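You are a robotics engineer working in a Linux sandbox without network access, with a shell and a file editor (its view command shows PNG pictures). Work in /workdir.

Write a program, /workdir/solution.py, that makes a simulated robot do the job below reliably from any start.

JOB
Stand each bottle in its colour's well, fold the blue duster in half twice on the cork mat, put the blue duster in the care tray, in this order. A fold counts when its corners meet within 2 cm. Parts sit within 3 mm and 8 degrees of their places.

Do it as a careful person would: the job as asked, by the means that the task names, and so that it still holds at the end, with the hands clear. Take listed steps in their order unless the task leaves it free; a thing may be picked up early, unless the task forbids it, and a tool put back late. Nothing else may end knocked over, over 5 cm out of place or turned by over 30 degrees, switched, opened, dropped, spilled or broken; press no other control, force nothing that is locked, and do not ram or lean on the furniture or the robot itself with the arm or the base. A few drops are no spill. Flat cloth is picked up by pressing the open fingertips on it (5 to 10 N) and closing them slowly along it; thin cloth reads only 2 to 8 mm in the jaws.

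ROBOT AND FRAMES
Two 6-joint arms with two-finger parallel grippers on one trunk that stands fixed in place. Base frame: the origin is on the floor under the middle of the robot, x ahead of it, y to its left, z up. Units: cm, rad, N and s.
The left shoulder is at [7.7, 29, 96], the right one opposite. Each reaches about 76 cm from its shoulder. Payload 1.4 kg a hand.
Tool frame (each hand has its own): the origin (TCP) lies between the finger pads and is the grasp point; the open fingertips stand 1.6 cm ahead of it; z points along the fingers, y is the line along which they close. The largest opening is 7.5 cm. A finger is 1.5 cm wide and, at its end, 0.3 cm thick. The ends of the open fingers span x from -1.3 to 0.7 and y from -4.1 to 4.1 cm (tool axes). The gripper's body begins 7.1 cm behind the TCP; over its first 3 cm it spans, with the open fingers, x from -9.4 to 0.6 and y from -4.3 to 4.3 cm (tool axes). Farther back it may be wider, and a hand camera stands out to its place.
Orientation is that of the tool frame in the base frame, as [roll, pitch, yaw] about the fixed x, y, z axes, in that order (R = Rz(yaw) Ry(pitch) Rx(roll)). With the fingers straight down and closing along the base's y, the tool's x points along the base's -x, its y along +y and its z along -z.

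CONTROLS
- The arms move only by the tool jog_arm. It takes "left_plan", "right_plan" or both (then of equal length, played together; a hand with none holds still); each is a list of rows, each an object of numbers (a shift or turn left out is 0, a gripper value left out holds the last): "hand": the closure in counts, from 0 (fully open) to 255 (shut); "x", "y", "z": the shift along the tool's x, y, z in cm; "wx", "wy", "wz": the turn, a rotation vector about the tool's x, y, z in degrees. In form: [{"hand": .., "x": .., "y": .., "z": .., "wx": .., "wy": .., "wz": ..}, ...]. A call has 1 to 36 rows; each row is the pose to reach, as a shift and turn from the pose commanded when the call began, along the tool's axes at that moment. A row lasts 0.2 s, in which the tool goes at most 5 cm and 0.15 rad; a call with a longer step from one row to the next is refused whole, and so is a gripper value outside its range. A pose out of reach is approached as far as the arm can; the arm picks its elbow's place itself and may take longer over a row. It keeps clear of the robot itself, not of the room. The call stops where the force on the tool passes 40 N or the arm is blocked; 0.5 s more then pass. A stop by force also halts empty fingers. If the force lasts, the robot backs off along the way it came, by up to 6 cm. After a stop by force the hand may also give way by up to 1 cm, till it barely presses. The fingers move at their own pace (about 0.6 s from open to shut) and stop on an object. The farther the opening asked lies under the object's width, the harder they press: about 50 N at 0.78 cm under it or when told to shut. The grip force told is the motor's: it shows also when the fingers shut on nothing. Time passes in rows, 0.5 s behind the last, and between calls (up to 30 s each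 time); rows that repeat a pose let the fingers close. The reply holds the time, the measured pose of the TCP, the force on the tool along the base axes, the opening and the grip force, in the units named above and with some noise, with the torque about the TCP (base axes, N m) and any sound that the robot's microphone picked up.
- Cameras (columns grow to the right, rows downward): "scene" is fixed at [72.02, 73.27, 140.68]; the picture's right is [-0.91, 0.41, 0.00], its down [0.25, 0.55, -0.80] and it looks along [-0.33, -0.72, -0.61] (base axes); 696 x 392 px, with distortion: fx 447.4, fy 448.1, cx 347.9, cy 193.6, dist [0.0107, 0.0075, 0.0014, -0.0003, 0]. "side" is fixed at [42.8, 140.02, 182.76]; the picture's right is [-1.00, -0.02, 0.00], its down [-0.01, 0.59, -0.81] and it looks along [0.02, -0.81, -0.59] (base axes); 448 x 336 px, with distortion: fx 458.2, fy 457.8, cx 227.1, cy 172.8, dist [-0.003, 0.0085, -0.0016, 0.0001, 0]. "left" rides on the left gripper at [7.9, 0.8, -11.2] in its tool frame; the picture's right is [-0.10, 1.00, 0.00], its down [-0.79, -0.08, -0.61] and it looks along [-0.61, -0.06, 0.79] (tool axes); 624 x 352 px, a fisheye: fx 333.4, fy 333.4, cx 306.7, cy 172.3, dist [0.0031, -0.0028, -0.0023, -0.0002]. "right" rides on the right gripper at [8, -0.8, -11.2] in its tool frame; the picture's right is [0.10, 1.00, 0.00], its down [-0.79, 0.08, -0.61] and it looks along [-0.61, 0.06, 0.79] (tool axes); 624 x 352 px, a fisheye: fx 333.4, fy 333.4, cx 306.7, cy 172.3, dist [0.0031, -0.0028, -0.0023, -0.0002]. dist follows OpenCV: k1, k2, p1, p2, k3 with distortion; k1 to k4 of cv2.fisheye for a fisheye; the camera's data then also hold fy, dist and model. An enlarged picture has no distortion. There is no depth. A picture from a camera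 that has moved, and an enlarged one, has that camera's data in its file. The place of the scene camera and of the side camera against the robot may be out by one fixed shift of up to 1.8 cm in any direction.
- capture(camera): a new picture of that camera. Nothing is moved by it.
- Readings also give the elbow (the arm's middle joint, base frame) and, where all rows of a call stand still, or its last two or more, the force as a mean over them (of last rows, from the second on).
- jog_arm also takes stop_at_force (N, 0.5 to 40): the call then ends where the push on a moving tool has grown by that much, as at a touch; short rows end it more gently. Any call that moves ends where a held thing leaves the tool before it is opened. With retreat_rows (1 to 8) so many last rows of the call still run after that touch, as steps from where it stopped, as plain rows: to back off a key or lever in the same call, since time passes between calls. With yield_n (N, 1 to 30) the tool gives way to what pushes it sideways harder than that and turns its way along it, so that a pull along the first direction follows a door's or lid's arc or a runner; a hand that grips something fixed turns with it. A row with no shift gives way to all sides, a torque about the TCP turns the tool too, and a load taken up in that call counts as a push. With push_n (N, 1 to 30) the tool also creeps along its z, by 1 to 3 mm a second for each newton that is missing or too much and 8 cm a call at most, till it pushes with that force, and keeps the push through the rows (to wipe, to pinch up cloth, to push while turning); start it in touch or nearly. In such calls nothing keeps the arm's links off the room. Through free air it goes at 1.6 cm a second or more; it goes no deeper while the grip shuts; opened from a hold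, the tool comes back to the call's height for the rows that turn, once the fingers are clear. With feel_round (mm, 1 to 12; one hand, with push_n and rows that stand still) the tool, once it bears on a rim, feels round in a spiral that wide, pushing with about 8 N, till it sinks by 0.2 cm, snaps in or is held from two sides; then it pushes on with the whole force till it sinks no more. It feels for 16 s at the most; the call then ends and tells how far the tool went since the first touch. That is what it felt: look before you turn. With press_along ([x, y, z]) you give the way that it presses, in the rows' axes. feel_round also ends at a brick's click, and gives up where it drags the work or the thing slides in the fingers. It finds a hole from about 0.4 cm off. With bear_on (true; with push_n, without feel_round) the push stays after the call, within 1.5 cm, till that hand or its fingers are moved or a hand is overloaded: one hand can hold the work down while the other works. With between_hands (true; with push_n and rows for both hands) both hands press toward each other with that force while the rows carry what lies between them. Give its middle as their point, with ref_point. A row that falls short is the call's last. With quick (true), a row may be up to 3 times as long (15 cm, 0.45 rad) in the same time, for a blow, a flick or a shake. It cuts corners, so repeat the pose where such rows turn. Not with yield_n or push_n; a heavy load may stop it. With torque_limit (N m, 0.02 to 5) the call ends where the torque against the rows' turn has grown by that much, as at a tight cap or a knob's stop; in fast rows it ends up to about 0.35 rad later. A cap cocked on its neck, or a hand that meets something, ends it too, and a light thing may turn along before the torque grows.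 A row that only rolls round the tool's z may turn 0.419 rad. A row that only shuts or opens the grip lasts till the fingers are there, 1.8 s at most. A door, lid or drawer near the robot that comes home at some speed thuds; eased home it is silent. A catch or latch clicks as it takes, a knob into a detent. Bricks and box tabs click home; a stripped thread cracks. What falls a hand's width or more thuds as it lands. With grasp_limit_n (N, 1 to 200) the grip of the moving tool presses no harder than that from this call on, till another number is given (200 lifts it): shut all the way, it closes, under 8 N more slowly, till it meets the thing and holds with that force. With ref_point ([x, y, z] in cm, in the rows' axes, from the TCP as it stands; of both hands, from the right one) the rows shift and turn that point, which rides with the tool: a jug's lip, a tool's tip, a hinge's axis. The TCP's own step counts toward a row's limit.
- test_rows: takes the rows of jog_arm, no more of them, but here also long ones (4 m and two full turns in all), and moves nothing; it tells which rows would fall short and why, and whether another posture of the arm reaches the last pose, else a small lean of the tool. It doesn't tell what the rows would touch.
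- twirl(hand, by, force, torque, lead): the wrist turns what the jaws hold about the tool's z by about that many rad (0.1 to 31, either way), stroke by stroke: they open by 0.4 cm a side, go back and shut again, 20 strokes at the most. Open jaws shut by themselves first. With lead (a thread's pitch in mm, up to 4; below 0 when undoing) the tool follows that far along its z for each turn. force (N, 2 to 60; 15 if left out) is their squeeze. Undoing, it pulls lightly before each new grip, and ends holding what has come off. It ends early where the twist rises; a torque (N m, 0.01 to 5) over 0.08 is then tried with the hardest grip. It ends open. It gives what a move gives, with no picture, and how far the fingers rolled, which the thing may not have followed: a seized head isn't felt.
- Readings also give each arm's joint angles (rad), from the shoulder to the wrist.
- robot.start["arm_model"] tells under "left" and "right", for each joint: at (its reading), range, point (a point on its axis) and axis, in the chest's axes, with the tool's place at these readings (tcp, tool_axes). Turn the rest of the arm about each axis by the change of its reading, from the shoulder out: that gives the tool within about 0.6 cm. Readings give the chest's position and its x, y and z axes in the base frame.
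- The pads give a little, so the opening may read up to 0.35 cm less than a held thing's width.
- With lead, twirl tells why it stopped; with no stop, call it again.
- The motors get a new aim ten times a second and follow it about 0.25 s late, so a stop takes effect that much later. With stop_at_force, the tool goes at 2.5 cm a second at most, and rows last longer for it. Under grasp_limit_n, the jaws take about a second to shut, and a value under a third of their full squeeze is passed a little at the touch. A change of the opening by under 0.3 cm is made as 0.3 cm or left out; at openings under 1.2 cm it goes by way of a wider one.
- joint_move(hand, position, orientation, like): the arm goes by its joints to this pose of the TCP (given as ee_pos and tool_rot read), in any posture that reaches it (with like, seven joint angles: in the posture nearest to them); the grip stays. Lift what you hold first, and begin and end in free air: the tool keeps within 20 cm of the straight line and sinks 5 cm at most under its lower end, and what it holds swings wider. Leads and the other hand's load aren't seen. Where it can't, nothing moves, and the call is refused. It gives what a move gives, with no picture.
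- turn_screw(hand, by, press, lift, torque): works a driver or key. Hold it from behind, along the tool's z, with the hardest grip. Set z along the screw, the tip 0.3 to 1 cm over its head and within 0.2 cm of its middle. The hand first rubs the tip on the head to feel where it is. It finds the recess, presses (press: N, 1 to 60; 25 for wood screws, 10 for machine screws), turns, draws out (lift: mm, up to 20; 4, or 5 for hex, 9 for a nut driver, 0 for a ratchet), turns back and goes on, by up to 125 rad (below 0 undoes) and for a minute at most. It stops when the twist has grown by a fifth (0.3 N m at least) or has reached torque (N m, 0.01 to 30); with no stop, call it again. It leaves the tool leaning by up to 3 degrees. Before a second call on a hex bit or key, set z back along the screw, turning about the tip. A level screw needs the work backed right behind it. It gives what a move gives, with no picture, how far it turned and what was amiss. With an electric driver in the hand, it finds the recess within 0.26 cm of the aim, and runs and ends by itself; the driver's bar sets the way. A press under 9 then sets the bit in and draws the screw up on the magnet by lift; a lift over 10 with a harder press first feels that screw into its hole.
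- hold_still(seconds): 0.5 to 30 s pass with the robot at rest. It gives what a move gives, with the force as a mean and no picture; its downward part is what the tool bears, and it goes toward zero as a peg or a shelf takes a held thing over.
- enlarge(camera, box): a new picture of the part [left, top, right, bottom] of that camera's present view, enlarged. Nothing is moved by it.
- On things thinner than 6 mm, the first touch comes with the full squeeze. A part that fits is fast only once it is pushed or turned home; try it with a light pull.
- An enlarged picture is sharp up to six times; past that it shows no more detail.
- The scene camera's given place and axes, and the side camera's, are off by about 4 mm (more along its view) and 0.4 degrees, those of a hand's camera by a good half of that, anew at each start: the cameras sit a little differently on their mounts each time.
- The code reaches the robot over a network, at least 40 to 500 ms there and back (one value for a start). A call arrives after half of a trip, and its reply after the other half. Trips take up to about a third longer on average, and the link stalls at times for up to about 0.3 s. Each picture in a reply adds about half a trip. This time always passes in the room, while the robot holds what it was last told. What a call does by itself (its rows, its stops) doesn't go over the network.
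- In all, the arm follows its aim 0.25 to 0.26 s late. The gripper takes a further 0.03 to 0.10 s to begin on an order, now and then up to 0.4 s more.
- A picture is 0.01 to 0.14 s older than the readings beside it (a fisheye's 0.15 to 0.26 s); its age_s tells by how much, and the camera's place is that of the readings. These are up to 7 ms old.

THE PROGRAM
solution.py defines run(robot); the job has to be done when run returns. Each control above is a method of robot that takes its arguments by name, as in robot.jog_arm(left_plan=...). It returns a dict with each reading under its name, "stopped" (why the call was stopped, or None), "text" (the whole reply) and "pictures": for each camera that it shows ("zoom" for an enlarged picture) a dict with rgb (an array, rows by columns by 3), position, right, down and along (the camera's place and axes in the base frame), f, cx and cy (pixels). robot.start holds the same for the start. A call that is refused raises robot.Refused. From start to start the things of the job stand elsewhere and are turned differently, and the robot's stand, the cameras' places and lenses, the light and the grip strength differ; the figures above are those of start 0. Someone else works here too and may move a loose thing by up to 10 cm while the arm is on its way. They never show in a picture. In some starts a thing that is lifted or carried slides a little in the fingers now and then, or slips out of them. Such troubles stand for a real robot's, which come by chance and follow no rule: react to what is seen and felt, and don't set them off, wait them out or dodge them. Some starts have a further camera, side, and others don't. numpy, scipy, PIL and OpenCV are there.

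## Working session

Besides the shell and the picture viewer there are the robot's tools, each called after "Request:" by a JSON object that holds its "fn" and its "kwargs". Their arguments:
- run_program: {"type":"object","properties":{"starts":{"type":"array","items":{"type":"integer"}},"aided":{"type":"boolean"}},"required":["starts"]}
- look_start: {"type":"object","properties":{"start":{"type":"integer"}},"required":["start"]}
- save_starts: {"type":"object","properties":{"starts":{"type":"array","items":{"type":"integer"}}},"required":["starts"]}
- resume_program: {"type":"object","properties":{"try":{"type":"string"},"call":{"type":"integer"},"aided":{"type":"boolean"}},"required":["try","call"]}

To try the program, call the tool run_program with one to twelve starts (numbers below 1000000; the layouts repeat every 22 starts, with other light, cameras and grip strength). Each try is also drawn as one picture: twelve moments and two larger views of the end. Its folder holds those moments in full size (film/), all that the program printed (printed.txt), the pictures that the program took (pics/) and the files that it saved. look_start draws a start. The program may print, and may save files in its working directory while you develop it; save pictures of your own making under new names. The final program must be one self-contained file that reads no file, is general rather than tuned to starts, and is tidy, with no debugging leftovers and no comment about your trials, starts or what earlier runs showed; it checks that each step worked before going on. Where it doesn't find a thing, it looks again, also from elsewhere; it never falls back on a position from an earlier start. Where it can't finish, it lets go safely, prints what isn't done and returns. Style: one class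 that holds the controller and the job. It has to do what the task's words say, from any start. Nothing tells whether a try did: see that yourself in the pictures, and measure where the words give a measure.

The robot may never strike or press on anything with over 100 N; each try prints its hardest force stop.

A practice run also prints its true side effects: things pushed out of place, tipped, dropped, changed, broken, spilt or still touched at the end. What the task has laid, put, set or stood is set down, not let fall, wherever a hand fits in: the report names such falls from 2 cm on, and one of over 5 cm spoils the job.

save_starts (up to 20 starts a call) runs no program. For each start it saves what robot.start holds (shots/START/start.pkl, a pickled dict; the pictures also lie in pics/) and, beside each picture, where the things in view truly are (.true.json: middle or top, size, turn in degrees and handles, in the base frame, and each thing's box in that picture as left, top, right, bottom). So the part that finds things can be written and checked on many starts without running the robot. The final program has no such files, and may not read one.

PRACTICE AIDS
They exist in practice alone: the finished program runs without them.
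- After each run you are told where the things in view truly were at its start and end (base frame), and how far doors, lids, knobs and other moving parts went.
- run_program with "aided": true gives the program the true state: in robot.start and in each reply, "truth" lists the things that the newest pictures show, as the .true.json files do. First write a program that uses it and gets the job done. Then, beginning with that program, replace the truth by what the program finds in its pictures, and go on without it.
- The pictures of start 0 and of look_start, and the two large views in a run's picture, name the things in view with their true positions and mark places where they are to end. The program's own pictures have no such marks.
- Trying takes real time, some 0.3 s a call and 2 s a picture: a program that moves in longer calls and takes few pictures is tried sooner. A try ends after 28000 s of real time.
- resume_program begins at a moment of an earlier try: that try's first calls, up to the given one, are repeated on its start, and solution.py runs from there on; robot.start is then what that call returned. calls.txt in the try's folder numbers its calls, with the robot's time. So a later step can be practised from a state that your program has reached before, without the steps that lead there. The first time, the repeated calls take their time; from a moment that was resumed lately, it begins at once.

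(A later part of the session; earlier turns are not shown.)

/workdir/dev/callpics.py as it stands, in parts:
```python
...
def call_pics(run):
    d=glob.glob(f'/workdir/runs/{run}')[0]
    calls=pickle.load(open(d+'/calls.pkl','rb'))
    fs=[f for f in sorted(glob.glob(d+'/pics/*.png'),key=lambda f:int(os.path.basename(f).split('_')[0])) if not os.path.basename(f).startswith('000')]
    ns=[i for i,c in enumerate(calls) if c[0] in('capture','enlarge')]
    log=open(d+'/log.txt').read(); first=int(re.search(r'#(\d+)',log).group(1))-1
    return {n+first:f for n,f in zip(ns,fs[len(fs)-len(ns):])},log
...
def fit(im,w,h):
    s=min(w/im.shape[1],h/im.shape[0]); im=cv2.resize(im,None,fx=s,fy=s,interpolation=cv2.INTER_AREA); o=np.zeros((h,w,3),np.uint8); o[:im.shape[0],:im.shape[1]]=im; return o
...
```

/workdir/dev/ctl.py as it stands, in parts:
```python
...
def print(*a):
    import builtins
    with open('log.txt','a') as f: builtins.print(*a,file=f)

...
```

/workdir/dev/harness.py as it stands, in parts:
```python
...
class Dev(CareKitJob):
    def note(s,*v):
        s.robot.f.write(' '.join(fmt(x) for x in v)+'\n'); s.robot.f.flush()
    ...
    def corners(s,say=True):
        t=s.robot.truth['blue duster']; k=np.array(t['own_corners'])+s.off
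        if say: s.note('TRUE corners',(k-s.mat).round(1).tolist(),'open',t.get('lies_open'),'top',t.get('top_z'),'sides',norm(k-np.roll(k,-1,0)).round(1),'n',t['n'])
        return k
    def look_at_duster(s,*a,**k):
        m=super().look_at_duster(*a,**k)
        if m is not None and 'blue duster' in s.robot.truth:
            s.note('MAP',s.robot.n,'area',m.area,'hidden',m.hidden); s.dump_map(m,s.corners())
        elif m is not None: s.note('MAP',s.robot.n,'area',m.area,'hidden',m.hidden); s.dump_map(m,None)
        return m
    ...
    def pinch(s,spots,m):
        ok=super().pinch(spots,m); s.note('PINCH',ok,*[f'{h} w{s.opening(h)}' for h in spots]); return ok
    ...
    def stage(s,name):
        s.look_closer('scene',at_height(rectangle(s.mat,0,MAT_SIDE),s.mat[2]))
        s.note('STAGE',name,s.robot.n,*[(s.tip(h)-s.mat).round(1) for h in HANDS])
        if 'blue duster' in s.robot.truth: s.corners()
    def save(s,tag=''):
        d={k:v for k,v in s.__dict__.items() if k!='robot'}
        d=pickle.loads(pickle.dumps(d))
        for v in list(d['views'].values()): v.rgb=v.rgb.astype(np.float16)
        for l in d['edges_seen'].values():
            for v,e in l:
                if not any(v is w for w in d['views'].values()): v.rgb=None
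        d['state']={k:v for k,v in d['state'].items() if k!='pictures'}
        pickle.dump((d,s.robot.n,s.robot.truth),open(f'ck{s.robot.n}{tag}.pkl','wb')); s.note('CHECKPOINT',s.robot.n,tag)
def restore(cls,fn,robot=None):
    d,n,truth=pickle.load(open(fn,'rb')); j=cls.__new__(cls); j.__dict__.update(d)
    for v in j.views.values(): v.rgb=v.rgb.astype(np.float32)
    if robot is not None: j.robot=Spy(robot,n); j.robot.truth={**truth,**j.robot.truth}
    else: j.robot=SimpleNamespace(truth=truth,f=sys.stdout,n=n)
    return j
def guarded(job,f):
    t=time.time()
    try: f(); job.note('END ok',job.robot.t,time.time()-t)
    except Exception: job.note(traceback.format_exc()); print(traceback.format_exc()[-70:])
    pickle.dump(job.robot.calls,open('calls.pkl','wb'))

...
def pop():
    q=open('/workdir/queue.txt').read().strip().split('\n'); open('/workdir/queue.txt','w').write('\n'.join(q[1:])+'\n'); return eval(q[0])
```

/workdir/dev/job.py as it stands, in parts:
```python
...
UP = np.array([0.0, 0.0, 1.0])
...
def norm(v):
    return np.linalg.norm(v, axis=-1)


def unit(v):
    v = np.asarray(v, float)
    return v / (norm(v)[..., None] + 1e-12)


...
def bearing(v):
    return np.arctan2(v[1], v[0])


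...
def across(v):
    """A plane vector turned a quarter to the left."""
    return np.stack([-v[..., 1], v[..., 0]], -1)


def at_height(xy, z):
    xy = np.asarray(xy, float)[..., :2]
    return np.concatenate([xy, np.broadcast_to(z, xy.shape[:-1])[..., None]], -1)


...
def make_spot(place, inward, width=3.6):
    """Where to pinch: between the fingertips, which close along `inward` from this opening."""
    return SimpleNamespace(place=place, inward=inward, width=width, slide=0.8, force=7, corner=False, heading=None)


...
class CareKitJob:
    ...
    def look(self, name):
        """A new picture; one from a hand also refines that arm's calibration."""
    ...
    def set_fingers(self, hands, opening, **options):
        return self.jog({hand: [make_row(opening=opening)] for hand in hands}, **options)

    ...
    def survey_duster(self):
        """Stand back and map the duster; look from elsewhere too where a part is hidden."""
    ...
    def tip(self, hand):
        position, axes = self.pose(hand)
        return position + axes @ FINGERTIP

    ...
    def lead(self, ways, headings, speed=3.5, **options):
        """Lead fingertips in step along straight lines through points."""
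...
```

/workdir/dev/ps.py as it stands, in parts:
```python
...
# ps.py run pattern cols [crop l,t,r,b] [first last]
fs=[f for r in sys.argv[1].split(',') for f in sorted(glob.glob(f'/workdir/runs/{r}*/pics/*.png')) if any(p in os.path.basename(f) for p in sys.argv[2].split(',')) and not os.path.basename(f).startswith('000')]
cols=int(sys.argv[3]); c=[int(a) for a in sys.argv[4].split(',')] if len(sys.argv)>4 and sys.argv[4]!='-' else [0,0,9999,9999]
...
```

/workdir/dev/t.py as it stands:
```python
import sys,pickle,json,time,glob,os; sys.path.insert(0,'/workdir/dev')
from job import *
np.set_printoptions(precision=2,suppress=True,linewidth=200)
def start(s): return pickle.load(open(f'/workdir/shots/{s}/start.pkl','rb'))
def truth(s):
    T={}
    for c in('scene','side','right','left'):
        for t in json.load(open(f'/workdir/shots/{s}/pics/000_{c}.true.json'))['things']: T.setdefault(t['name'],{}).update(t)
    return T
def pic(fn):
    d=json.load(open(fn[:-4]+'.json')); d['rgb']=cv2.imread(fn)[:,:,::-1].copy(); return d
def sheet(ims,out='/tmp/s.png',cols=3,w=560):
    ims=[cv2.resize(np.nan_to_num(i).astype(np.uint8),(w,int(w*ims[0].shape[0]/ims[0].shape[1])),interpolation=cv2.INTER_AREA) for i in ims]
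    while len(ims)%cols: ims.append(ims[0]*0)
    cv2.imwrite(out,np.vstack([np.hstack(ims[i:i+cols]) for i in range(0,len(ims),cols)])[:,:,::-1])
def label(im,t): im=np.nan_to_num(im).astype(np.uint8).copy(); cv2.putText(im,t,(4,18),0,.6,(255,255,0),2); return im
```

```bash
cd /workdir; sed -i "s/d={k:v for k,v in s.__dict__.items() if k!='robot'}/d={k:v for k,v in s.__dict__.items() if k!='robot' and not callable(v)}/" dev/harness.py
cat > dev/exp.py <<'E'
from t import *
import re
from callpics import fit
rows=[];
for r in sys.argv[1].split(','):
    d=glob.glob(f'/workdir/runs/{r}*')[0]; print('==',d[-11:])
    for l in open(d+'/log.txt'):
        if re.match('VARIANT|GRIP|HUNG|STAGE|TRUE|EXP',l): print(l.strip()[:170])
        elif 'STOP' in l or 'SHORT' in l: print(l.split()[0],l[max(l.find('STOP'),l.find('SHORT')):][:110].strip())
    fs=[f for f in sorted(glob.glob(d+'/pics/*.png'),key=lambda f:int(os.path.basename(f).split('_')[0])) if not os.path.basename(f).startswith('000')]
    rows.append([(d[-11:-7],f) for f in fs])
sel=[int(k) for k in sys.argv[2].split(',')]; cols=int(sys.argv[3]) if len(sys.argv)>3 else len(sel); w=1600//cols
print([os.path.basename(f) for _,f in rows[0]])
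sheet([label(fit(np.clip(pic(r[k][1])['rgb']*1.3,0,255).astype(np.uint8),w,int(w*.75)),r[k][0]) for r in rows for k in sel],cols=cols,w=w)
E
python dev/exp.py 019,020,021 0,1,2,3,5,6 3
```

```text
== /019_start4
VARIANT {ck: 018_start4/ck153.pkl, u: (1, 0), a: (2.60, 1.00), w: 3.60, hd: (90, 90)}
#160 STOP stopped in row 3 (left hand): the held thing left the tool; the commanded pose is now the measured one
GRIP left w0.0 corner2 d3.9 right w0.17 corner1 d1.7
HUNG span 41.7 left w0.0 corner1 d42.0 right w0.17 corner1 d1.6
STAGE drawn 167 [ 6.7 16.2  3.3] [  6.7 -25.1   3.3]
TRUE corners ((-16.80, -37.50, 0.50), (5.70, -25.40, 4.80), (-17.50, -29.80, 2.90), (-27.90, -20.80, -4.10)) open 0.52 top 79.10 sides [25.9 23.7 15.4 20.6] n 167
STAGE hover 169 [-14.   15.7   3.5] [-13.5 -25.2   3.5]
TRUE corners ((-16.70, -37.50, 0.50), (-13.50, -25.30, 5.10), (-17.50, -29.80, 2.80), (-27.70, -20.90, -4.30)) open 0.42 top 79.40 sides [13.4  6.4 15.3 20.5] n 169
STAGE placed 172 [-31.3 -10.5   1. ] [ -8.4 -44.9   1.2]
TRUE corners ((-18.80, -38.40, 0.40), (-8.70, -44.80, 3.00), (-18.50, -30.80, 3.60), (-27.80, -21.90, -2.40)) open 0.30 top 79.70 sides [12.2 17.1 14.2 19. ] n 172
TRUE corners ((-19.00, -38.40, 0.40), (-8.80, -45.40, 0.60), (-18.30, -30.40, 3.50), (-27.70, -21.80, -2.60)) open 0.33 top 79.40 sides [12.4 18.  14.1 19. ] n 178
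TRUE corners ((-19.00, -38.40, 0.40), (-8.80, -45.40, 0.60), (-18.30, -30.40, 3.50), (-27.70, -21.80, -2.60)) open 0.33 top 79.40 sides [12.4 18.  14.1 19. ] n 182
TRUE corners ((-19.00, -38.40, 0.40), (-8.80, -45.40, 0.60), (-18.30, -30.40, 3.50), (-27.70, -21.80, -2.60)) open 0.33 top 79.40 sides [12.4 18.  14.1 19. ] n 187
== /020_start4
VARIANT {ck: 018_start4/ck153.pkl, u: (1, 1), a: (2.30, 2.30), w: 4.20, hd: (45, -45)}
GRIP left w0.17 corner2 d0.2 right w0.19 corner1 d1.1
#164 STOP stopped in row 2 (right hand): the force on the tool changed by as much as was asked; the commanded pose
HUNG span 26.7 left w0.14 corner2 d0.3 right w0.19 corner1 d1.3
STAGE drawn 167 [7.3 9.1 3.7] [  6.9 -17.9   3.9]
TRUE corners ((-15.50, -22.30, 0.10), (5.90, -16.90, 3.50), (6.90, 9.00, 3.90), (-19.70, 6.60, 0.10)) open 0.87 top 78.80 sides [22.3 25.9 27.  29.2] n 167
STAGE hover 169 [-14.2   8.6   3.6] [-13.6 -17.8   4. ]
TRUE corners ((-15.50, -22.20, 0.10), (-14.50, -17.10, 4.00), (-14.40, 8.60, 3.70), (-19.70, 6.60, 0.10)) open 0.52 top 79.70 sides [ 6.5 25.7  6.7 29.1] n 169
STAGE placed 172 [-17.    5.8   1.2] [-13.3 -20.6   1.5]
TRUE corners ((-15.50, -22.30, 0.10), (-14.30, -19.80, 1.50), (-17.20, 5.80, 1.50), (-19.70, 6.60, 0.10)) open 0.51 top 77.20 sides [ 3.1 25.8  3.  29.2] n 172
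TRUE corners ((-15.60, -22.30, 0.10), (-15.60, -21.20, 0.30), (-19.10, 6.30, 1.40), (-19.70, 6.60, 0.10)) open 0.51 top 75.90 sides [ 1.1 27.7  1.5 29.2] n 178
== /021_start4
VARIANT {ck: 018_start4/ck153.pkl, u: (0, 1), a: (1.00, 2.20), w: 3.20, hd: (0, 0)}
GRIP left w0.22 corner2 d0.2 right w0.0 corner1 d3.5
HUNG span 41.7 left w0.22 corner2 d0.2 right w0.0 corner2 d41.6
STAGE drawn 167 [ 6.7 16.4  3.3] [  6.8 -25.2   3.5]
TRUE corners ((-18.50, 12.50, 0.20), (-16.50, 19.60, 1.40), (6.30, 16.40, 3.40), (-13.40, 17.70, 0.80)) open 0.33 top 79.30 sides [ 7.5 23.1 19.9  7.3] n 167
STAGE hover 169 [-15.4  15.7   3.5] [-15.6 -25.3   3.4]
TRUE corners ((-18.50, 12.50, 0.20), (-16.70, 19.50, 1.10), (-15.70, 15.50, 3.60), (-13.50, 17.60, 0.60)) open 0.25 top 79.30 sides [7.3 4.8 4.3 7.2] n 169
STAGE placed 172 [-0.6 29.3  1. ] [-29.7  -0.2   1.4]
TRUE corners ((-18.50, 12.50, 0.20), (-16.70, 19.50, 1.10), (-0.80, 29.00, 1.00), (-13.50, 17.60, 0.60)) open 0.30 top 78.30 sides [ 7.3 18.5 17.1  7.2] n 172
TRUE corners ((-18.50, 12.50, 0.20), (-16.70, 19.50, 1.10), (-0.10, 30.00, 0.30), (-13.50, 17.60, 0.60)) open 0.32 top 77.50 sides [ 7.3 19.7 18.3  7.2] n 178
['186_left.png', '195_left.png', '196_right.png', '199_zoom.png', '202_zoom.png', '204_zoom.png', '207_zoom.png', '212_zoom.png', '213_zoom.png', '214_left.png', '216_zoom.png', '217_zoom.png', '218_left.png', '220_zoom.png', '221_zoom.png', '222_left.png', '223_right.png']
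```

View /tmp/s.png

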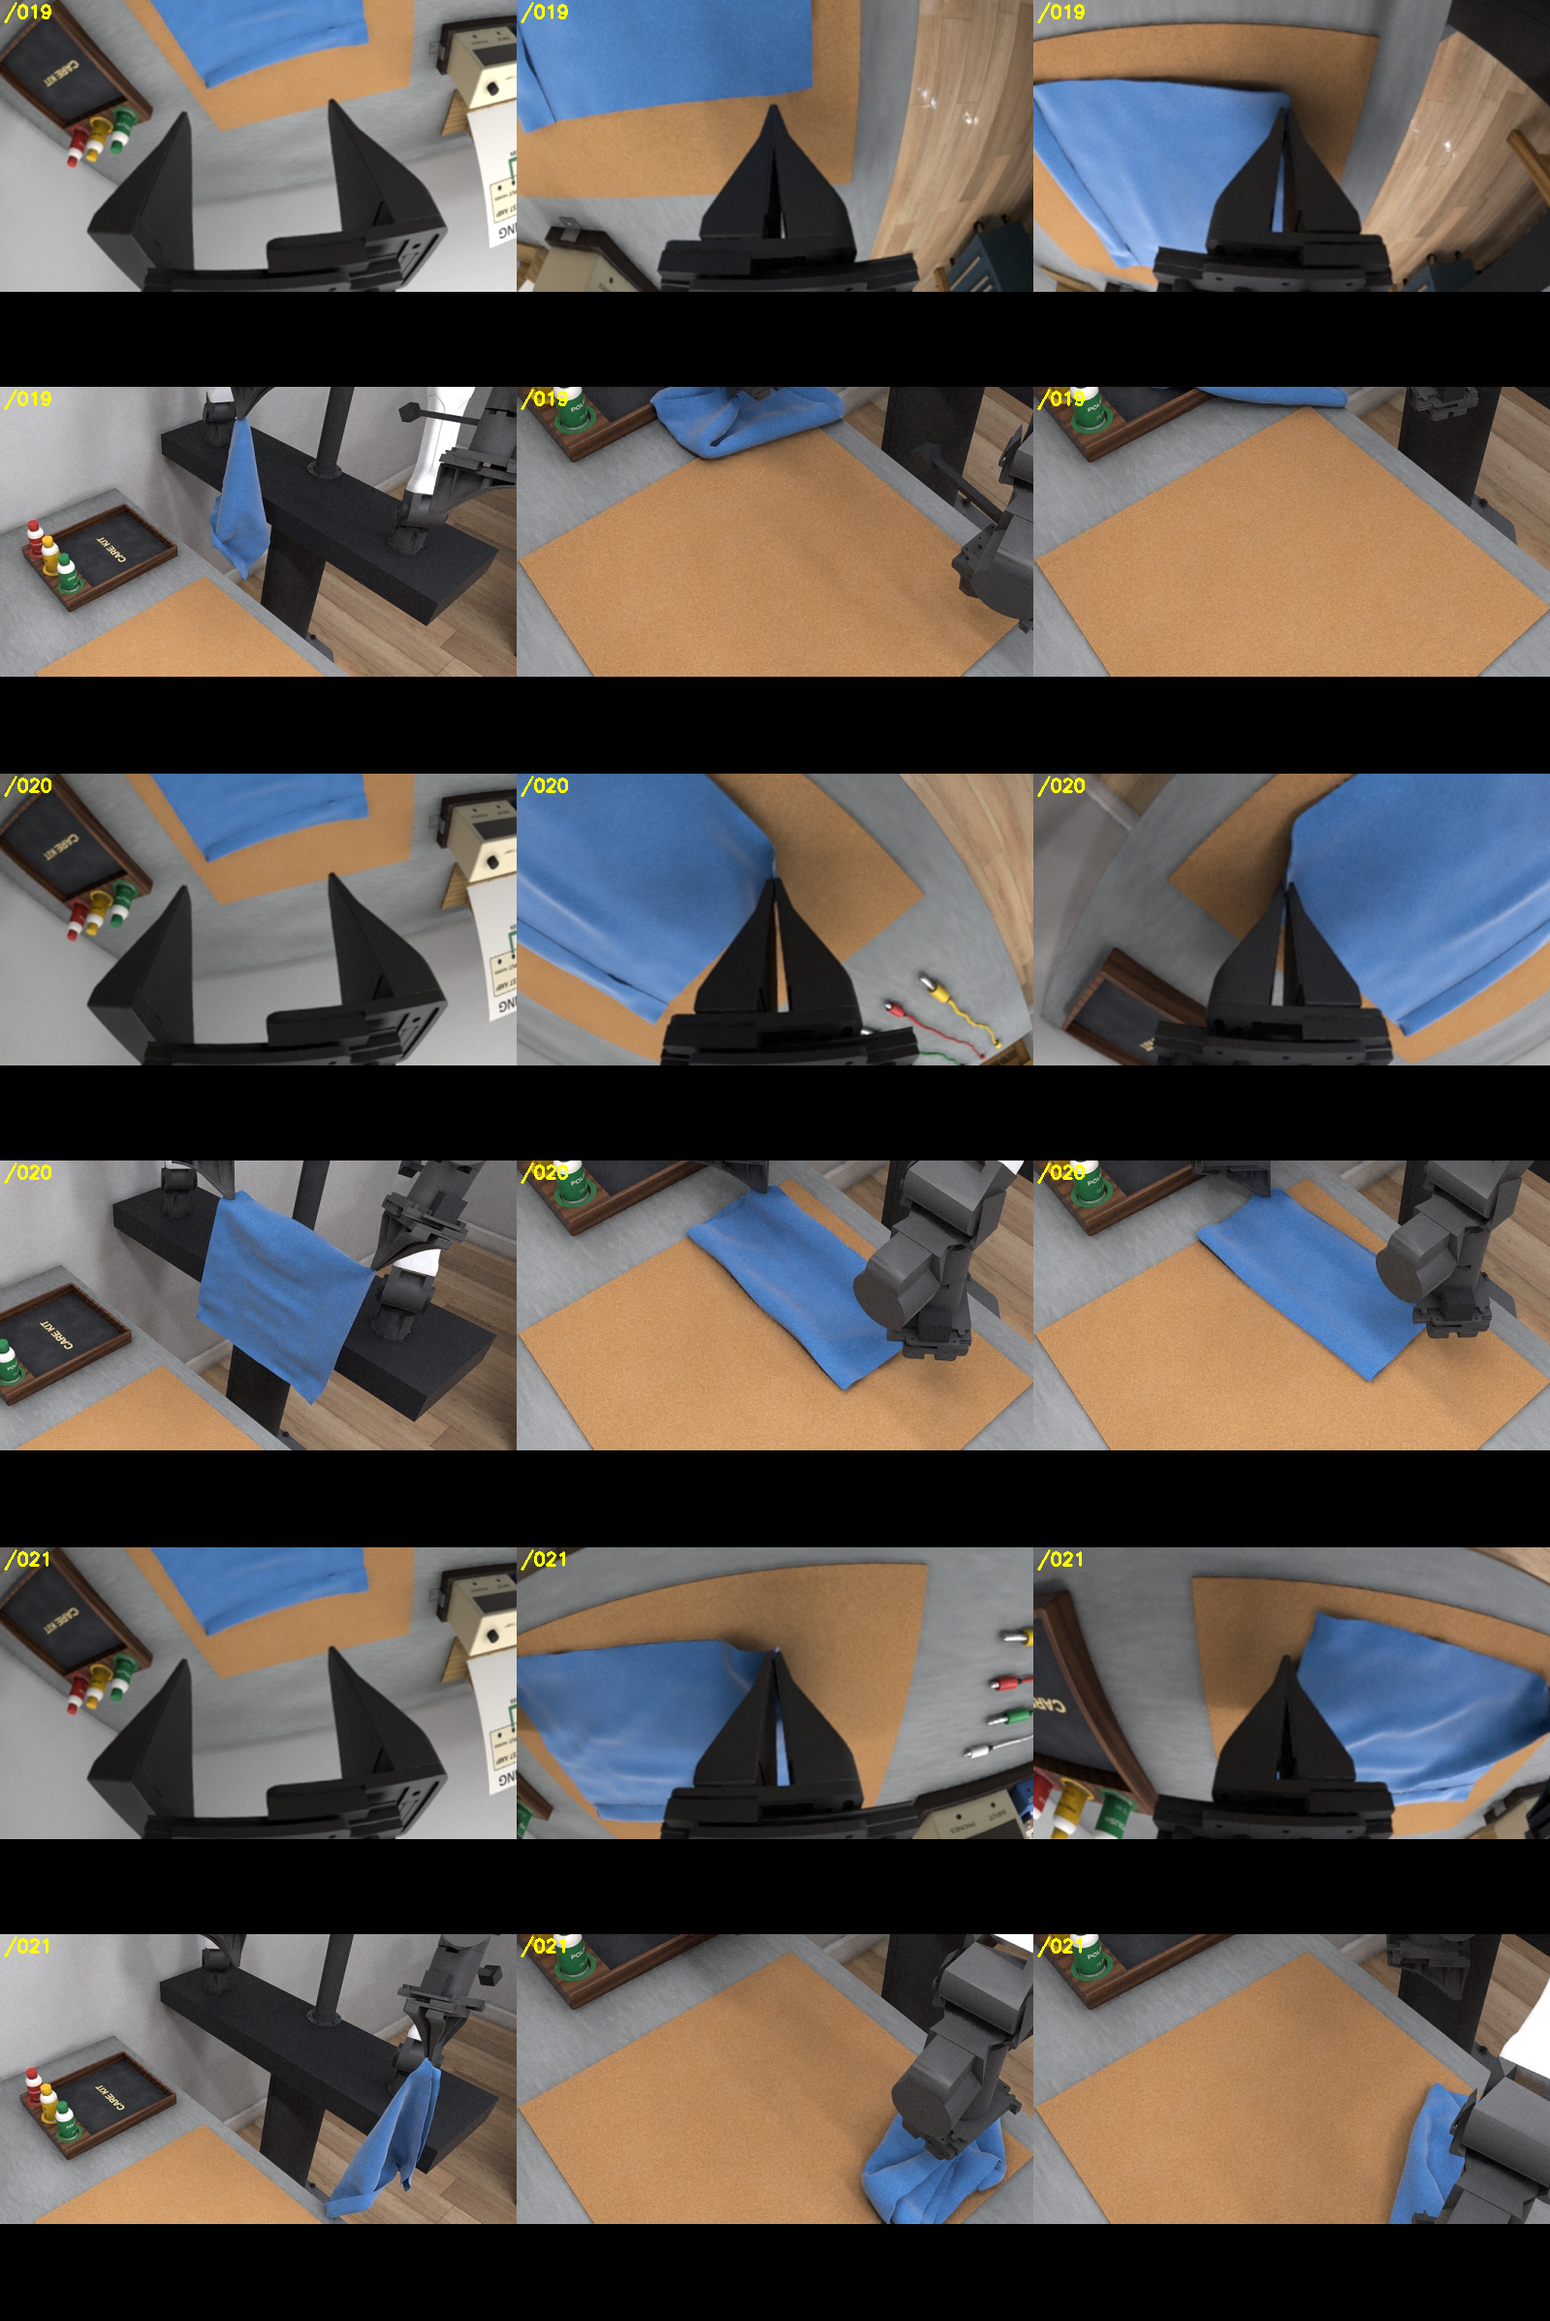

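```bash
cd /workdir; python dev/exp.py 020 3,4,7,8 2 >/dev/null; sed -n '1,60p' runs/020_start4/log.txt | cut -c1-200 | grep '#'
```

```text
  #154 t278.3 jog_arm n=12  l [41.4, 34.26, 83.43] F[0.4, -0.4, 0.5] w4.2 | r [40.37, 6.74, 83.66] F[-1.5, -2.2, -0.7] w4.18
  #155 t279.9 jog_arm n=3  l [41.16, 34.47, 78.02] F[-0.6, -1.1, 0.3] w4.2 | r [40.46, 6.84, 78.37] F[-2.6, -1.5, -0.2] w4.18
  #156 t280.9 jog_arm n=1  l [41.14, 34.51, 76.82] F[0.5, 0.7, -0.6] w4.2 | r [40.38, 6.89, 77.32] F[-1.4, -0.6, 0.5] w4.18
  #157 t284.2 jog_arm n=12 {'push_n': 7, 'grasp_limit_n': 200} l [42.27, 33.58, 75.85] F[-1.7, 2.4, 7.7] w0.17
  #158 t287.5 jog_arm n=12 {'push_n': 7, 'grasp_limit_n': 200} r [41.74, 8.42, 76.43] F[-2.5, -3.0, 6.6] w0.19
  #159 t288.5 jog_arm n=1  l [42.27, 33.59, 75.85] F[-1.8, 0.7, 8.4] w0.17 | r [41.74, 8.42, 76.43] F[-1.8, -1.9, 5.6] w0.19
  #160 t290.0 jog_arm n=3  l [42.38, 33.38, 78.59] F[-1.1, -1.0, -0.4] w0.17 | r [41.57, 8.18, 77.97] F[-2.4, -0.5, 0.2] w0.19
  #161 capture left
  #162 capture right
  #163 t297.3 jog_arm n=16  l [24.43, 30.8, 108.95] F[-0.1, 0.7, 0.7] w0.14 | r [24.68, 4.98, 109.29] F[0.7, 0.7, 0.7] w0.19
  #164 t299.8 jog_arm n=4 {'stop_at_force': 6} l [23.92, 31.98, 108.98] F[0.4, -0.1, 1.0] w0.14 | r [24.96, 4.24, 110.0] F[-0.3, 0.9, 0.2] w0.19 STOP stopped in row 2 (right hand): the force on the to
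  #165 enlarge scene
  #166 t305.0 jog_arm n=18  l [64.95, 31.71, 79.99] F[-2.2, -1.5, 0.1] w0.14 | r [63.99, 4.13, 80.22] F[3.0, 2.5, -0.8] w0.19
  #167 enlarge scene
  #168 t309.6 jog_arm n=16  l [43.87, 31.35, 79.47] F[1.1, -0.8, 0.3] w0.14 | r [44.28, 4.94, 80.38] F[1.2, 0.6, 0.8] w0.19
  #169 enlarge scene
  #170 t311.9 jog_arm n=4  l [40.88, 28.48, 78.08] F[-0.6, -0.6, -1.1] w0.14 | r [44.25, 2.27, 77.94] F[2.2, 3.0, 0.7] w0.19
  #171 t312.9 jog_arm n=1  l [41.07, 28.51, 77.12] F[-1.0, 0.6, 0.7] w0.14 | r [44.73, 2.21, 77.76] F[0.2, -0.5, -0.1] w0.19
  #172 enlarge scene
  #173 t314.7 jog_arm n=1  l [41.07, 28.46, 77.1] F[0.5, 0.5, -0.4] w4.46 | r [44.49, 1.97, 77.38] F[0.0, 0.0, -0.6] w4.51
  #174 t316.4 jog_arm n=4  l [40.93, 28.42, 83.61] F[0.6, 0.5, 0.3] w4.46 | r [44.49, 1.89, 84.15] F[2.3, 2.1, -0.4] w4.51
  #175 t319.9 jog_arm n=12  l [33.91, 23.95, 103.52] F[1.6, -0.4, 0.8] w7.46 | r [29.05, -27.3, 97.01] F[0.2, 1.0, 0.3] w7.49
  #176 enlarge scene
  #177 enlarge side
  #178 capture left
```

View /tmp/s.png

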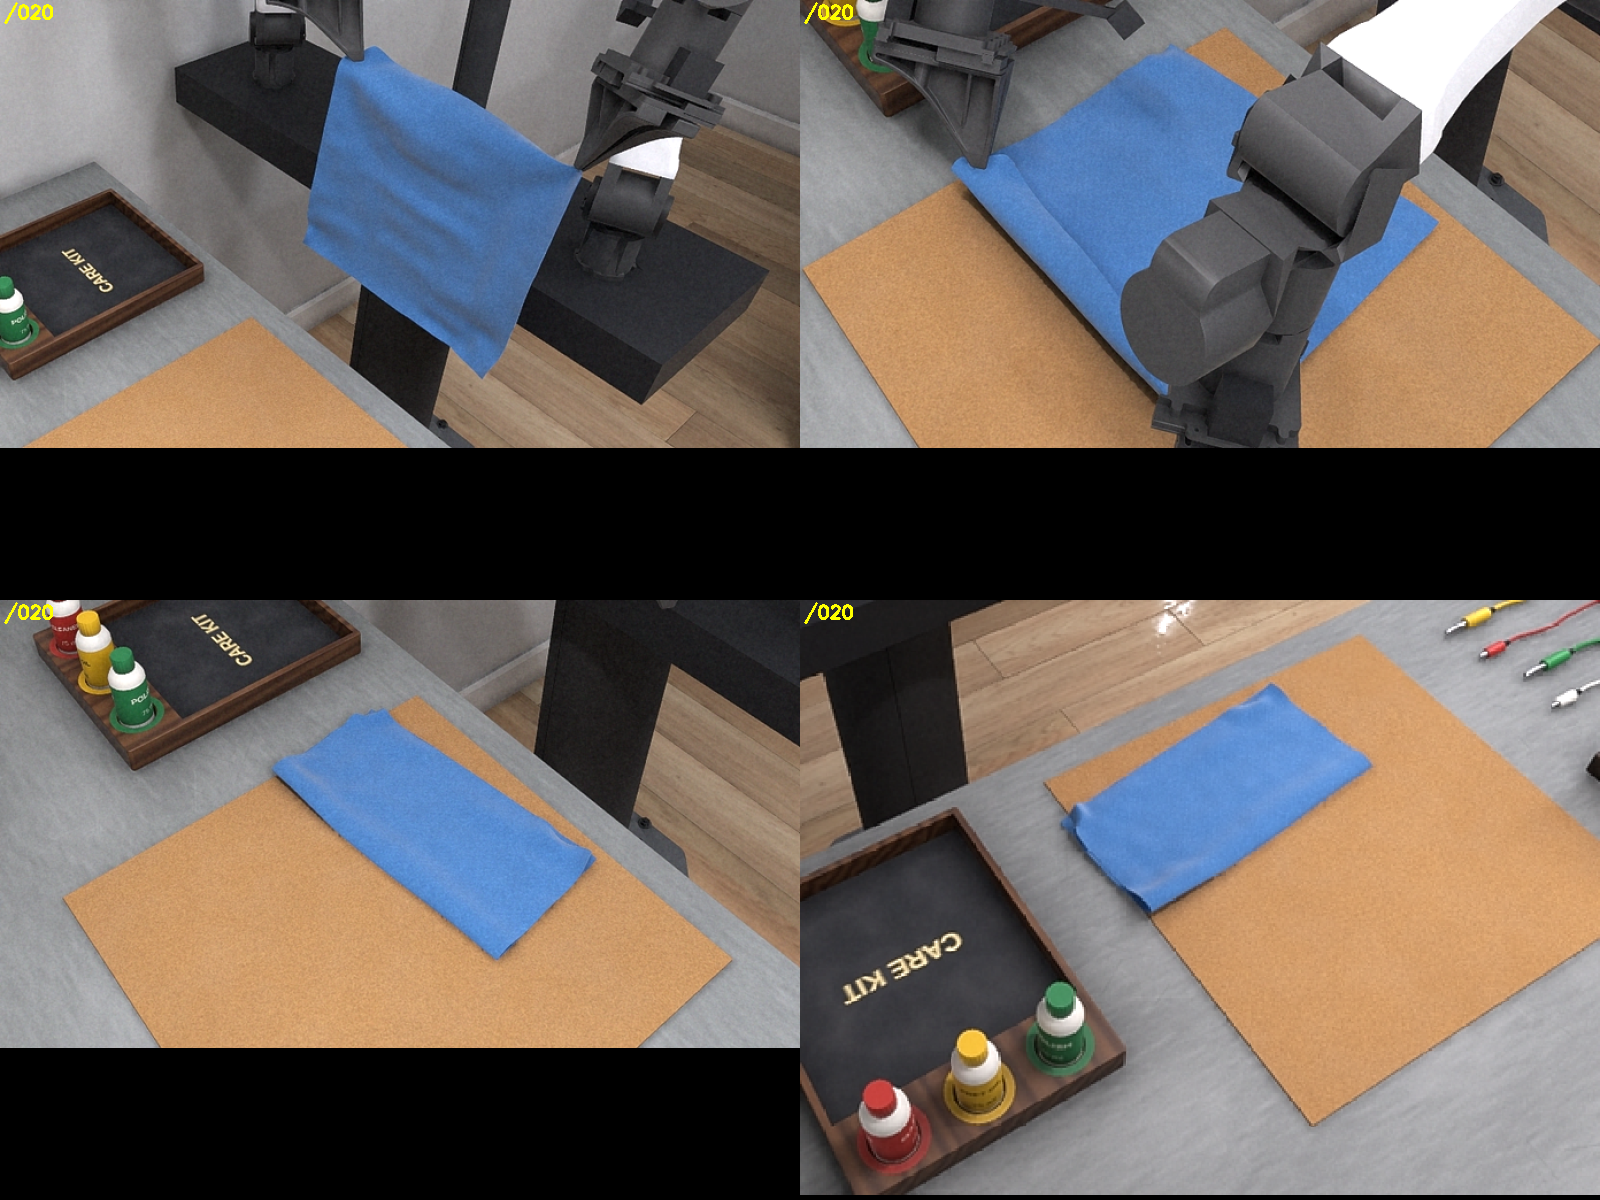

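```bash
cd /workdir; tail -5 runs/020_start4/calls.txt | cut -c1-150; python - <<'E'
p='dev/harness.py'; s=open(p).read()
s=s.replace("j.robot.truth={**truth,**j.robot.truth}","j.robot.truth={**truth,**j.robot.truth}; j.state=robot.start if 'left_ee_pos' in robot.start else j.state")
open(p,'w').write(s)
E
cat > solution.py <<'E'
import sys; sys.path.insert(0,'/workdir/dev')
from harness import *
def run(robot):
    v=pop(); j=restore(Dev,'/workdir/runs/'+v['ck'],robot); j.robot.n=v['n']; j.note('VARIANT',v); h='left'
    def f():
        j.look_at_duster(); k=j.corners(False); order=np.argsort(-k[:,1]); L,R=k[order[:2],:2].mean(0),k[order[2:],:2].mean(0)
        n=unit(R-L); e=across(n)
        u=unit(v['u'][0]*e+v['u'][1]*n); inner=L+v['a'][0]*e+v['a'][1]*n
        sp=make_spot(inner-u*v['w']/2,u,v['w']); sp.slide=v.get('slide',1); sp.force=v.get('f',7); sp.heading=bearing(e)+np.radians(v['hd'])
        j.shift_seen=lambda *a:np.zeros(2); j.holds_duster=lambda h:True
        j.pinch({h:sp},None); j.look(h); j.stage('lifted')
        hd={h:sp.heading}; end=at_height(R+v['a'][0]*e-v.get('b',v['a'][1])*n,j.mat[2]); N=at_height(n,0); Ln=norm(R-L)-2*v['a'][1]
        j.lead({h:[end-N*Ln*0.75+8*UP,end-N*Ln*0.5+10*UP]},hd,speed=2); j.look(h); j.stage('top')
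        hd={h:sp.heading+np.radians(v.get('yaw',0))}
        j.lead({h:[end-N*Ln*0.25+8*UP,end-N*2+4*UP,end+2*UP]},hd,speed=2); j.lead({h:[end+1.3*UP]},hd); j.look(h); j.stage('placed')
        j.set_fingers([h],v.get('open',3)); j.look(h)
        j.lead({h:[j.tip(h)+v.get('flick',3)*N+0.7*UP]},hd,speed=1); j.lead({h:[j.tip(h)+2*N+6*UP]},hd)
        j.survey_duster(); k=j.corners(False); j.note('EXP',norm(k[:,None]-k).max()); j.save()
    guarded(j,f)
E
cat > queue.txt <<'E'
dict(ck='018_start4/ck153.pkl',n=175,u=(0,1),a=(4,3.3),w=4.6,hd=-90)
dict(ck='018_start4/ck153.pkl',n=175,u=(1,1),a=(2.6,2.6),w=5.2,hd=-45)
dict(ck='018_start4/ck153.pkl',n=175,u=(0,1),a=(7,3.3),w=4.6,hd=-90)
E
sed -i 's/hd=-45/hd=45/; s/hd=-90/hd=0/' queue.txt
```

```text
174 316.4 s jog_arm
175 319.9 s jog_arm
176 320.2 s enlarge
177 320.7 s enlarge
178 321.6 s capture
```

Request:
{"fn": "resume_program", "kwargs": {"try": "020_start4", "call": 175, "aided": true}}

```text
start 4: the program ran to its end; ended at 358 s after 26 calls; force stops 0; side effects: none; picture: runs/022_start4/film.png
truly, at the start (base frame, cm): polish bottle middle [37.4, -1.9, 79.4], turned 148.0 degrees; fret oil bottle middle [57.1, -3.9, 79.4], turned -33.0 degrees; cleaner bottle middle [44.4, -4.2, 79.4], turned -89.0 degrees; blue duster middle [61.3, 23.6, 76.3], its own corners [[66.2, 26.1, 74.7], [57.7, 30.4, 74.4], [67.0, 19.7, 77.0], [62.8, 12.9, 74.4]], 22% lying open; cork mat top [58.0, 22.5, 74.3], turned -90.0 degrees; care tray top [49.0, -20.0, 74.6], turned -90.0 degrees; care tray middle [52.0, -20.0, 75.5], turned -90.0 degrees; red plug middle [47.0, 54.2, 74.6], turned 90.0 degrees; yellow plug middle [42.2, 55.2, 74.6], turned 90.0 degrees
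truly, at the end (base frame, cm): polish bottle middle [63.6, -12.6, 80.0], turned 122.0 degrees; fret oil bottle middle [63.6, -20.0, 80.0], turned -14.0 degrees; cleaner bottle middle [63.6, -27.4, 80.0], turned -120.0 degrees; blue duster middle [48.0, 8.5, 75.0], its own corners [[42.3, 0.6, 74.5], [42.0, 2.0, 74.6], [43.4, 0.2, 76.9], [44.6, 5.3, 77.6]], 25% lying open; cork mat top [58.0, 22.5, 74.3], turned -90.0 degrees; care tray top [49.0, -20.0, 74.6], turned -90.0 degrees; care tray middle [52.0, -20.0, 75.5], turned -90.0 degrees; red plug middle [47.0, 54.2, 74.6], turned 90.0 degrees; yellow plug middle [42.2, 55.2, 74.6], turned 90.0 degrees
```

Request:
{"fn": "resume_program", "kwargs": {"try": "020_start4", "call": 175, "aided": true}}

```text
start 4: the program ran to its end; ended at 358 s after 26 calls; force stops 0; side effects: none; picture: runs/023_start4/film.png
truly, at the start (base frame, cm): polish bottle middle [37.4, -1.9, 79.4], turned 148.0 degrees; fret oil bottle middle [57.1, -3.9, 79.4], turned -33.0 degrees; cleaner bottle middle [44.4, -4.2, 79.4], turned -89.0 degrees; blue duster middle [61.3, 23.6, 76.3], its own corners [[66.2, 26.1, 74.7], [57.7, 30.4, 74.4], [67.0, 19.7, 77.0], [62.8, 12.9, 74.4]], 22% lying open; cork mat top [58.0, 22.5, 74.3], turned -90.0 degrees; care tray top [49.0, -20.0, 74.6], turned -90.0 degrees; care tray middle [52.0, -20.0, 75.5], turned -90.0 degrees; red plug middle [47.0, 54.2, 74.6], turned 90.0 degrees; yellow plug middle [42.2, 55.2, 74.6], turned 90.0 degrees
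truly, at the end (base frame, cm): polish bottle middle [63.6, -12.6, 80.0], turned 122.0 degrees; fret oil bottle middle [63.6, -20.0, 80.0], turned -14.0 degrees; cleaner bottle middle [63.6, -27.4, 80.0], turned -120.0 degrees; blue duster middle [47.7, 8.2, 75.0], its own corners [[42.2, 0.6, 74.4], [41.8, 1.1, 74.5], [42.3, 2.3, 77.9], [42.5, 3.9, 77.3]], 23% lying open; cork mat top [58.0, 22.5, 74.3], turned -90.0 degrees; care tray top [49.0, -20.0, 74.6], turned -90.0 degrees; care tray middle [52.0, -20.0, 75.5], turned -90.0 degrees; red plug middle [47.0, 54.2, 74.6], turned 90.0 degrees; yellow plug middle [42.2, 55.2, 74.6], turned 90.0 degrees
```

Request:
{"fn": "resume_program", "kwargs": {"try": "020_start4", "call": 175, "aided": true}}

```text
start 4: the program ran to its end; ended at 357 s after 26 calls; force stops 0; side effects: none; picture: runs/024_start4/film.png
truly, at the start (base frame, cm): polish bottle middle [37.4, -1.9, 79.4], turned 148.0 degrees; fret oil bottle middle [57.1, -3.9, 79.4], turned -33.0 degrees; cleaner bottle middle [44.4, -4.2, 79.4], turned -89.0 degrees; blue duster middle [61.3, 23.6, 76.3], its own corners [[66.2, 26.1, 74.7], [57.7, 30.4, 74.4], [67.0, 19.7, 77.0], [62.8, 12.9, 74.4]], 22% lying open; cork mat top [58.0, 22.5, 74.3], turned -90.0 degrees; care tray top [49.0, -20.0, 74.6], turned -90.0 degrees; care tray middle [52.0, -20.0, 75.5], turned -90.0 degrees; red plug middle [47.0, 54.2, 74.6], turned 90.0 degrees; yellow plug middle [42.2, 55.2, 74.6], turned 90.0 degrees
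truly, at the end (base frame, cm): polish bottle middle [63.6, -12.6, 80.0], turned 122.0 degrees; fret oil bottle middle [63.6, -20.0, 80.0], turned -14.0 degrees; cleaner bottle middle [63.6, -27.4, 80.0], turned -120.0 degrees; blue duster middle [48.3, 7.8, 74.9], its own corners [[42.4, 0.7, 74.5], [42.2, 1.8, 74.6], [43.2, -0.4, 76.3], [44.2, 0.4, 77.8]], 25% lying open; cork mat top [58.0, 22.5, 74.3], turned -90.0 degrees; care tray top [49.0, -20.0, 74.6], turned -90.0 degrees; care tray middle [52.0, -20.0, 75.5], turned -90.0 degrees; red plug middle [47.0, 54.2, 74.6], turned 90.0 degrees; yellow plug middle [42.2, 55.2, 74.6], turned 90.0 degrees
```

```bash
cd /workdir; python dev/exp.py 022,023,024 4,6,7,8,9,10,11,12 4
```

```text
== /022_start4
VARIANT {ck: 018_start4/ck153.pkl, n: 175, u: (0, 1), a: (4, 3.30), w: 4.60, hd: 0}
TRUE corners ((-15.60, -22.30, 0.10), (-15.60, -21.20, 0.30), (-19.10, 6.30, 1.40), (-19.70, 6.60, 0.10)) open 0.51 top 75.90 sides [ 1.1 27.7  1.5 29.2] n 178
STAGE lifted 186 [-15.1   4.4   2.5] [-29.2 -49.8  21.1]
TRUE corners ((-15.70, -21.90, 0.10), (-16.00, -20.60, 0.30), (-18.70, 5.10, 2.70), (-18.20, 5.30, 1.80)) open 0.47 top 78.70 sides [ 1.3 26.   1.  27.4] n 186
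STAGE top 189 [-13.4  -7.3  10.4] [-29.2 -49.8  21.1]
TRUE corners ((-15.70, -21.90, 0.10), (-16.00, -20.60, 0.30), (-16.60, -6.00, 11.20), (-15.90, -5.80, 10.20)) open 0.31 top 86.80 sides [ 1.3 18.2  1.2 19. ] n 189
STAGE placed 193 [-12.2 -17.9   1.6] [-29.2 -49.8  21.1]
TRUE corners ((-15.70, -21.90, 0.10), (-16.00, -20.40, 0.30), (-15.50, -16.90, 2.20), (-14.80, -16.60, 1.20)) open 0.25 top 79.10 sides [1.5 4.  1.3 5.5] n 193
TRUE corners ((-15.70, -21.90, 0.20), (-16.00, -20.50, 0.30), (-14.60, -22.30, 2.60), (-13.40, -17.20, 3.30)) open 0.25 top 78.30 sides [1.4 3.2 5.3 6.1] n 201
EXP 6.08
== /023_start4
VARIANT {ck: 018_start4/ck153.pkl, n: 175, u: (1, 1), a: (2.60, 2.60), w: 5.20, hd: 45}
TRUE corners ((-15.60, -22.30, 0.10), (-15.60, -21.20, 0.30), (-19.10, 6.30, 1.40), (-19.70, 6.60, 0.10)) open 0.51 top 75.90 sides [ 1.1 27.7  1.5 29.2] n 178
STAGE lifted 186 [-16.7   4.4   2.9] [-29.2 -49.8  21.1]
TRUE corners ((-15.80, -21.90, 0.10), (-15.90, -20.80, 0.30), (-16.70, 4.60, 3.10), (-16.90, 4.50, 2.90)) open 0.48 top 78.50 sides [ 1.1 25.6  0.3 26.6] n 186
STAGE top 189 [-15.   -7.2  10. ] [-29.2 -49.8  21.1]
TRUE corners ((-15.80, -21.90, 0.10), (-15.90, -20.80, 0.30), (-14.90, -6.90, 10.30), (-15.10, -7.00, 10.10)) open 0.32 top 85.70 sides [ 1.1 17.2  0.3 18. ] n 189
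STAGE placed 193 [-13.4 -18.8   1.4] [-29.2 -49.8  21.1]
TRUE corners ((-15.80, -21.90, 0.20), (-16.00, -20.80, 0.30), (-13.20, -18.50, 1.90), (-13.40, -18.60, 1.70)) open 0.23 top 77.30 sides [1.1 4.  0.3 4.3] n 193
TRUE corners ((-15.80, -21.90, 0.10), (-16.20, -21.40, 0.20), (-15.70, -20.20, 3.60), (-15.50, -18.60, 3.00)) open 0.23 top 78.10 sides [0.6 3.6 1.7 4.4] n 201
EXP 4.40
== /024_start4
VARIANT {ck: 018_start4/ck153.pkl, n: 175, u: (0, 1), a: (7, 3.30), w: 4.60, hd: 0}
TRUE corners ((-15.60, -22.30, 0.10), (-15.60, -21.20, 0.30), (-19.10, 6.30, 1.40), (-19.70, 6.60, 0.10)) open 0.51 top 75.90 sides [ 1.1 27.7  1.5 29.2] n 178
STAGE lifted 186 [-12.2   4.8   2.3] [-29.2 -49.8  21.1]
TRUE corners ((-15.60, -21.80, 0.20), (-15.70, -20.60, 0.30), (-17.90, 6.40, 3.40), (-17.90, 7.20, 1.20)) open 0.47 top 78.80 sides [ 1.2 27.3  2.3 29.1] n 186
STAGE top 189 [-10.4  -6.9  10.5] [-29.2 -49.8  21.1]
TRUE corners ((-15.60, -21.80, 0.20), (-15.70, -20.60, 0.30), (-16.30, -5.70, 12.50), (-15.00, -3.50, 9.80)) open 0.29 top 87.30 sides [ 1.2 19.3  3.7 20.7] n 189
STAGE placed 193 [ -9.3 -17.4   1.4] [-29.2 -49.8  21.1]
TRUE corners ((-15.60, -21.80, 0.20), (-15.70, -20.70, 0.30), (-15.20, -17.00, 3.80), (-14.60, -14.60, 1.30)) open 0.24 top 78.90 sides [1.1 5.1 3.5 7.4] n 193
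TRUE corners ((-15.60, -21.80, 0.20), (-15.80, -20.70, 0.30), (-14.80, -22.90, 2.00), (-13.80, -22.10, 3.50)) open 0.25 top 77.80 sides [1.1 3.  2.  3.8] n 201
EXP 4.02
['213_zoom.png', '214_zoom.png', '215_left.png', '223_left.png', '224_zoom.png', '227_left.png', '228_zoom.png', '231_left.png', '232_zoom.png', '234_left.png', '238_zoom.png', '239_zoom.png', '240_left.png']
```

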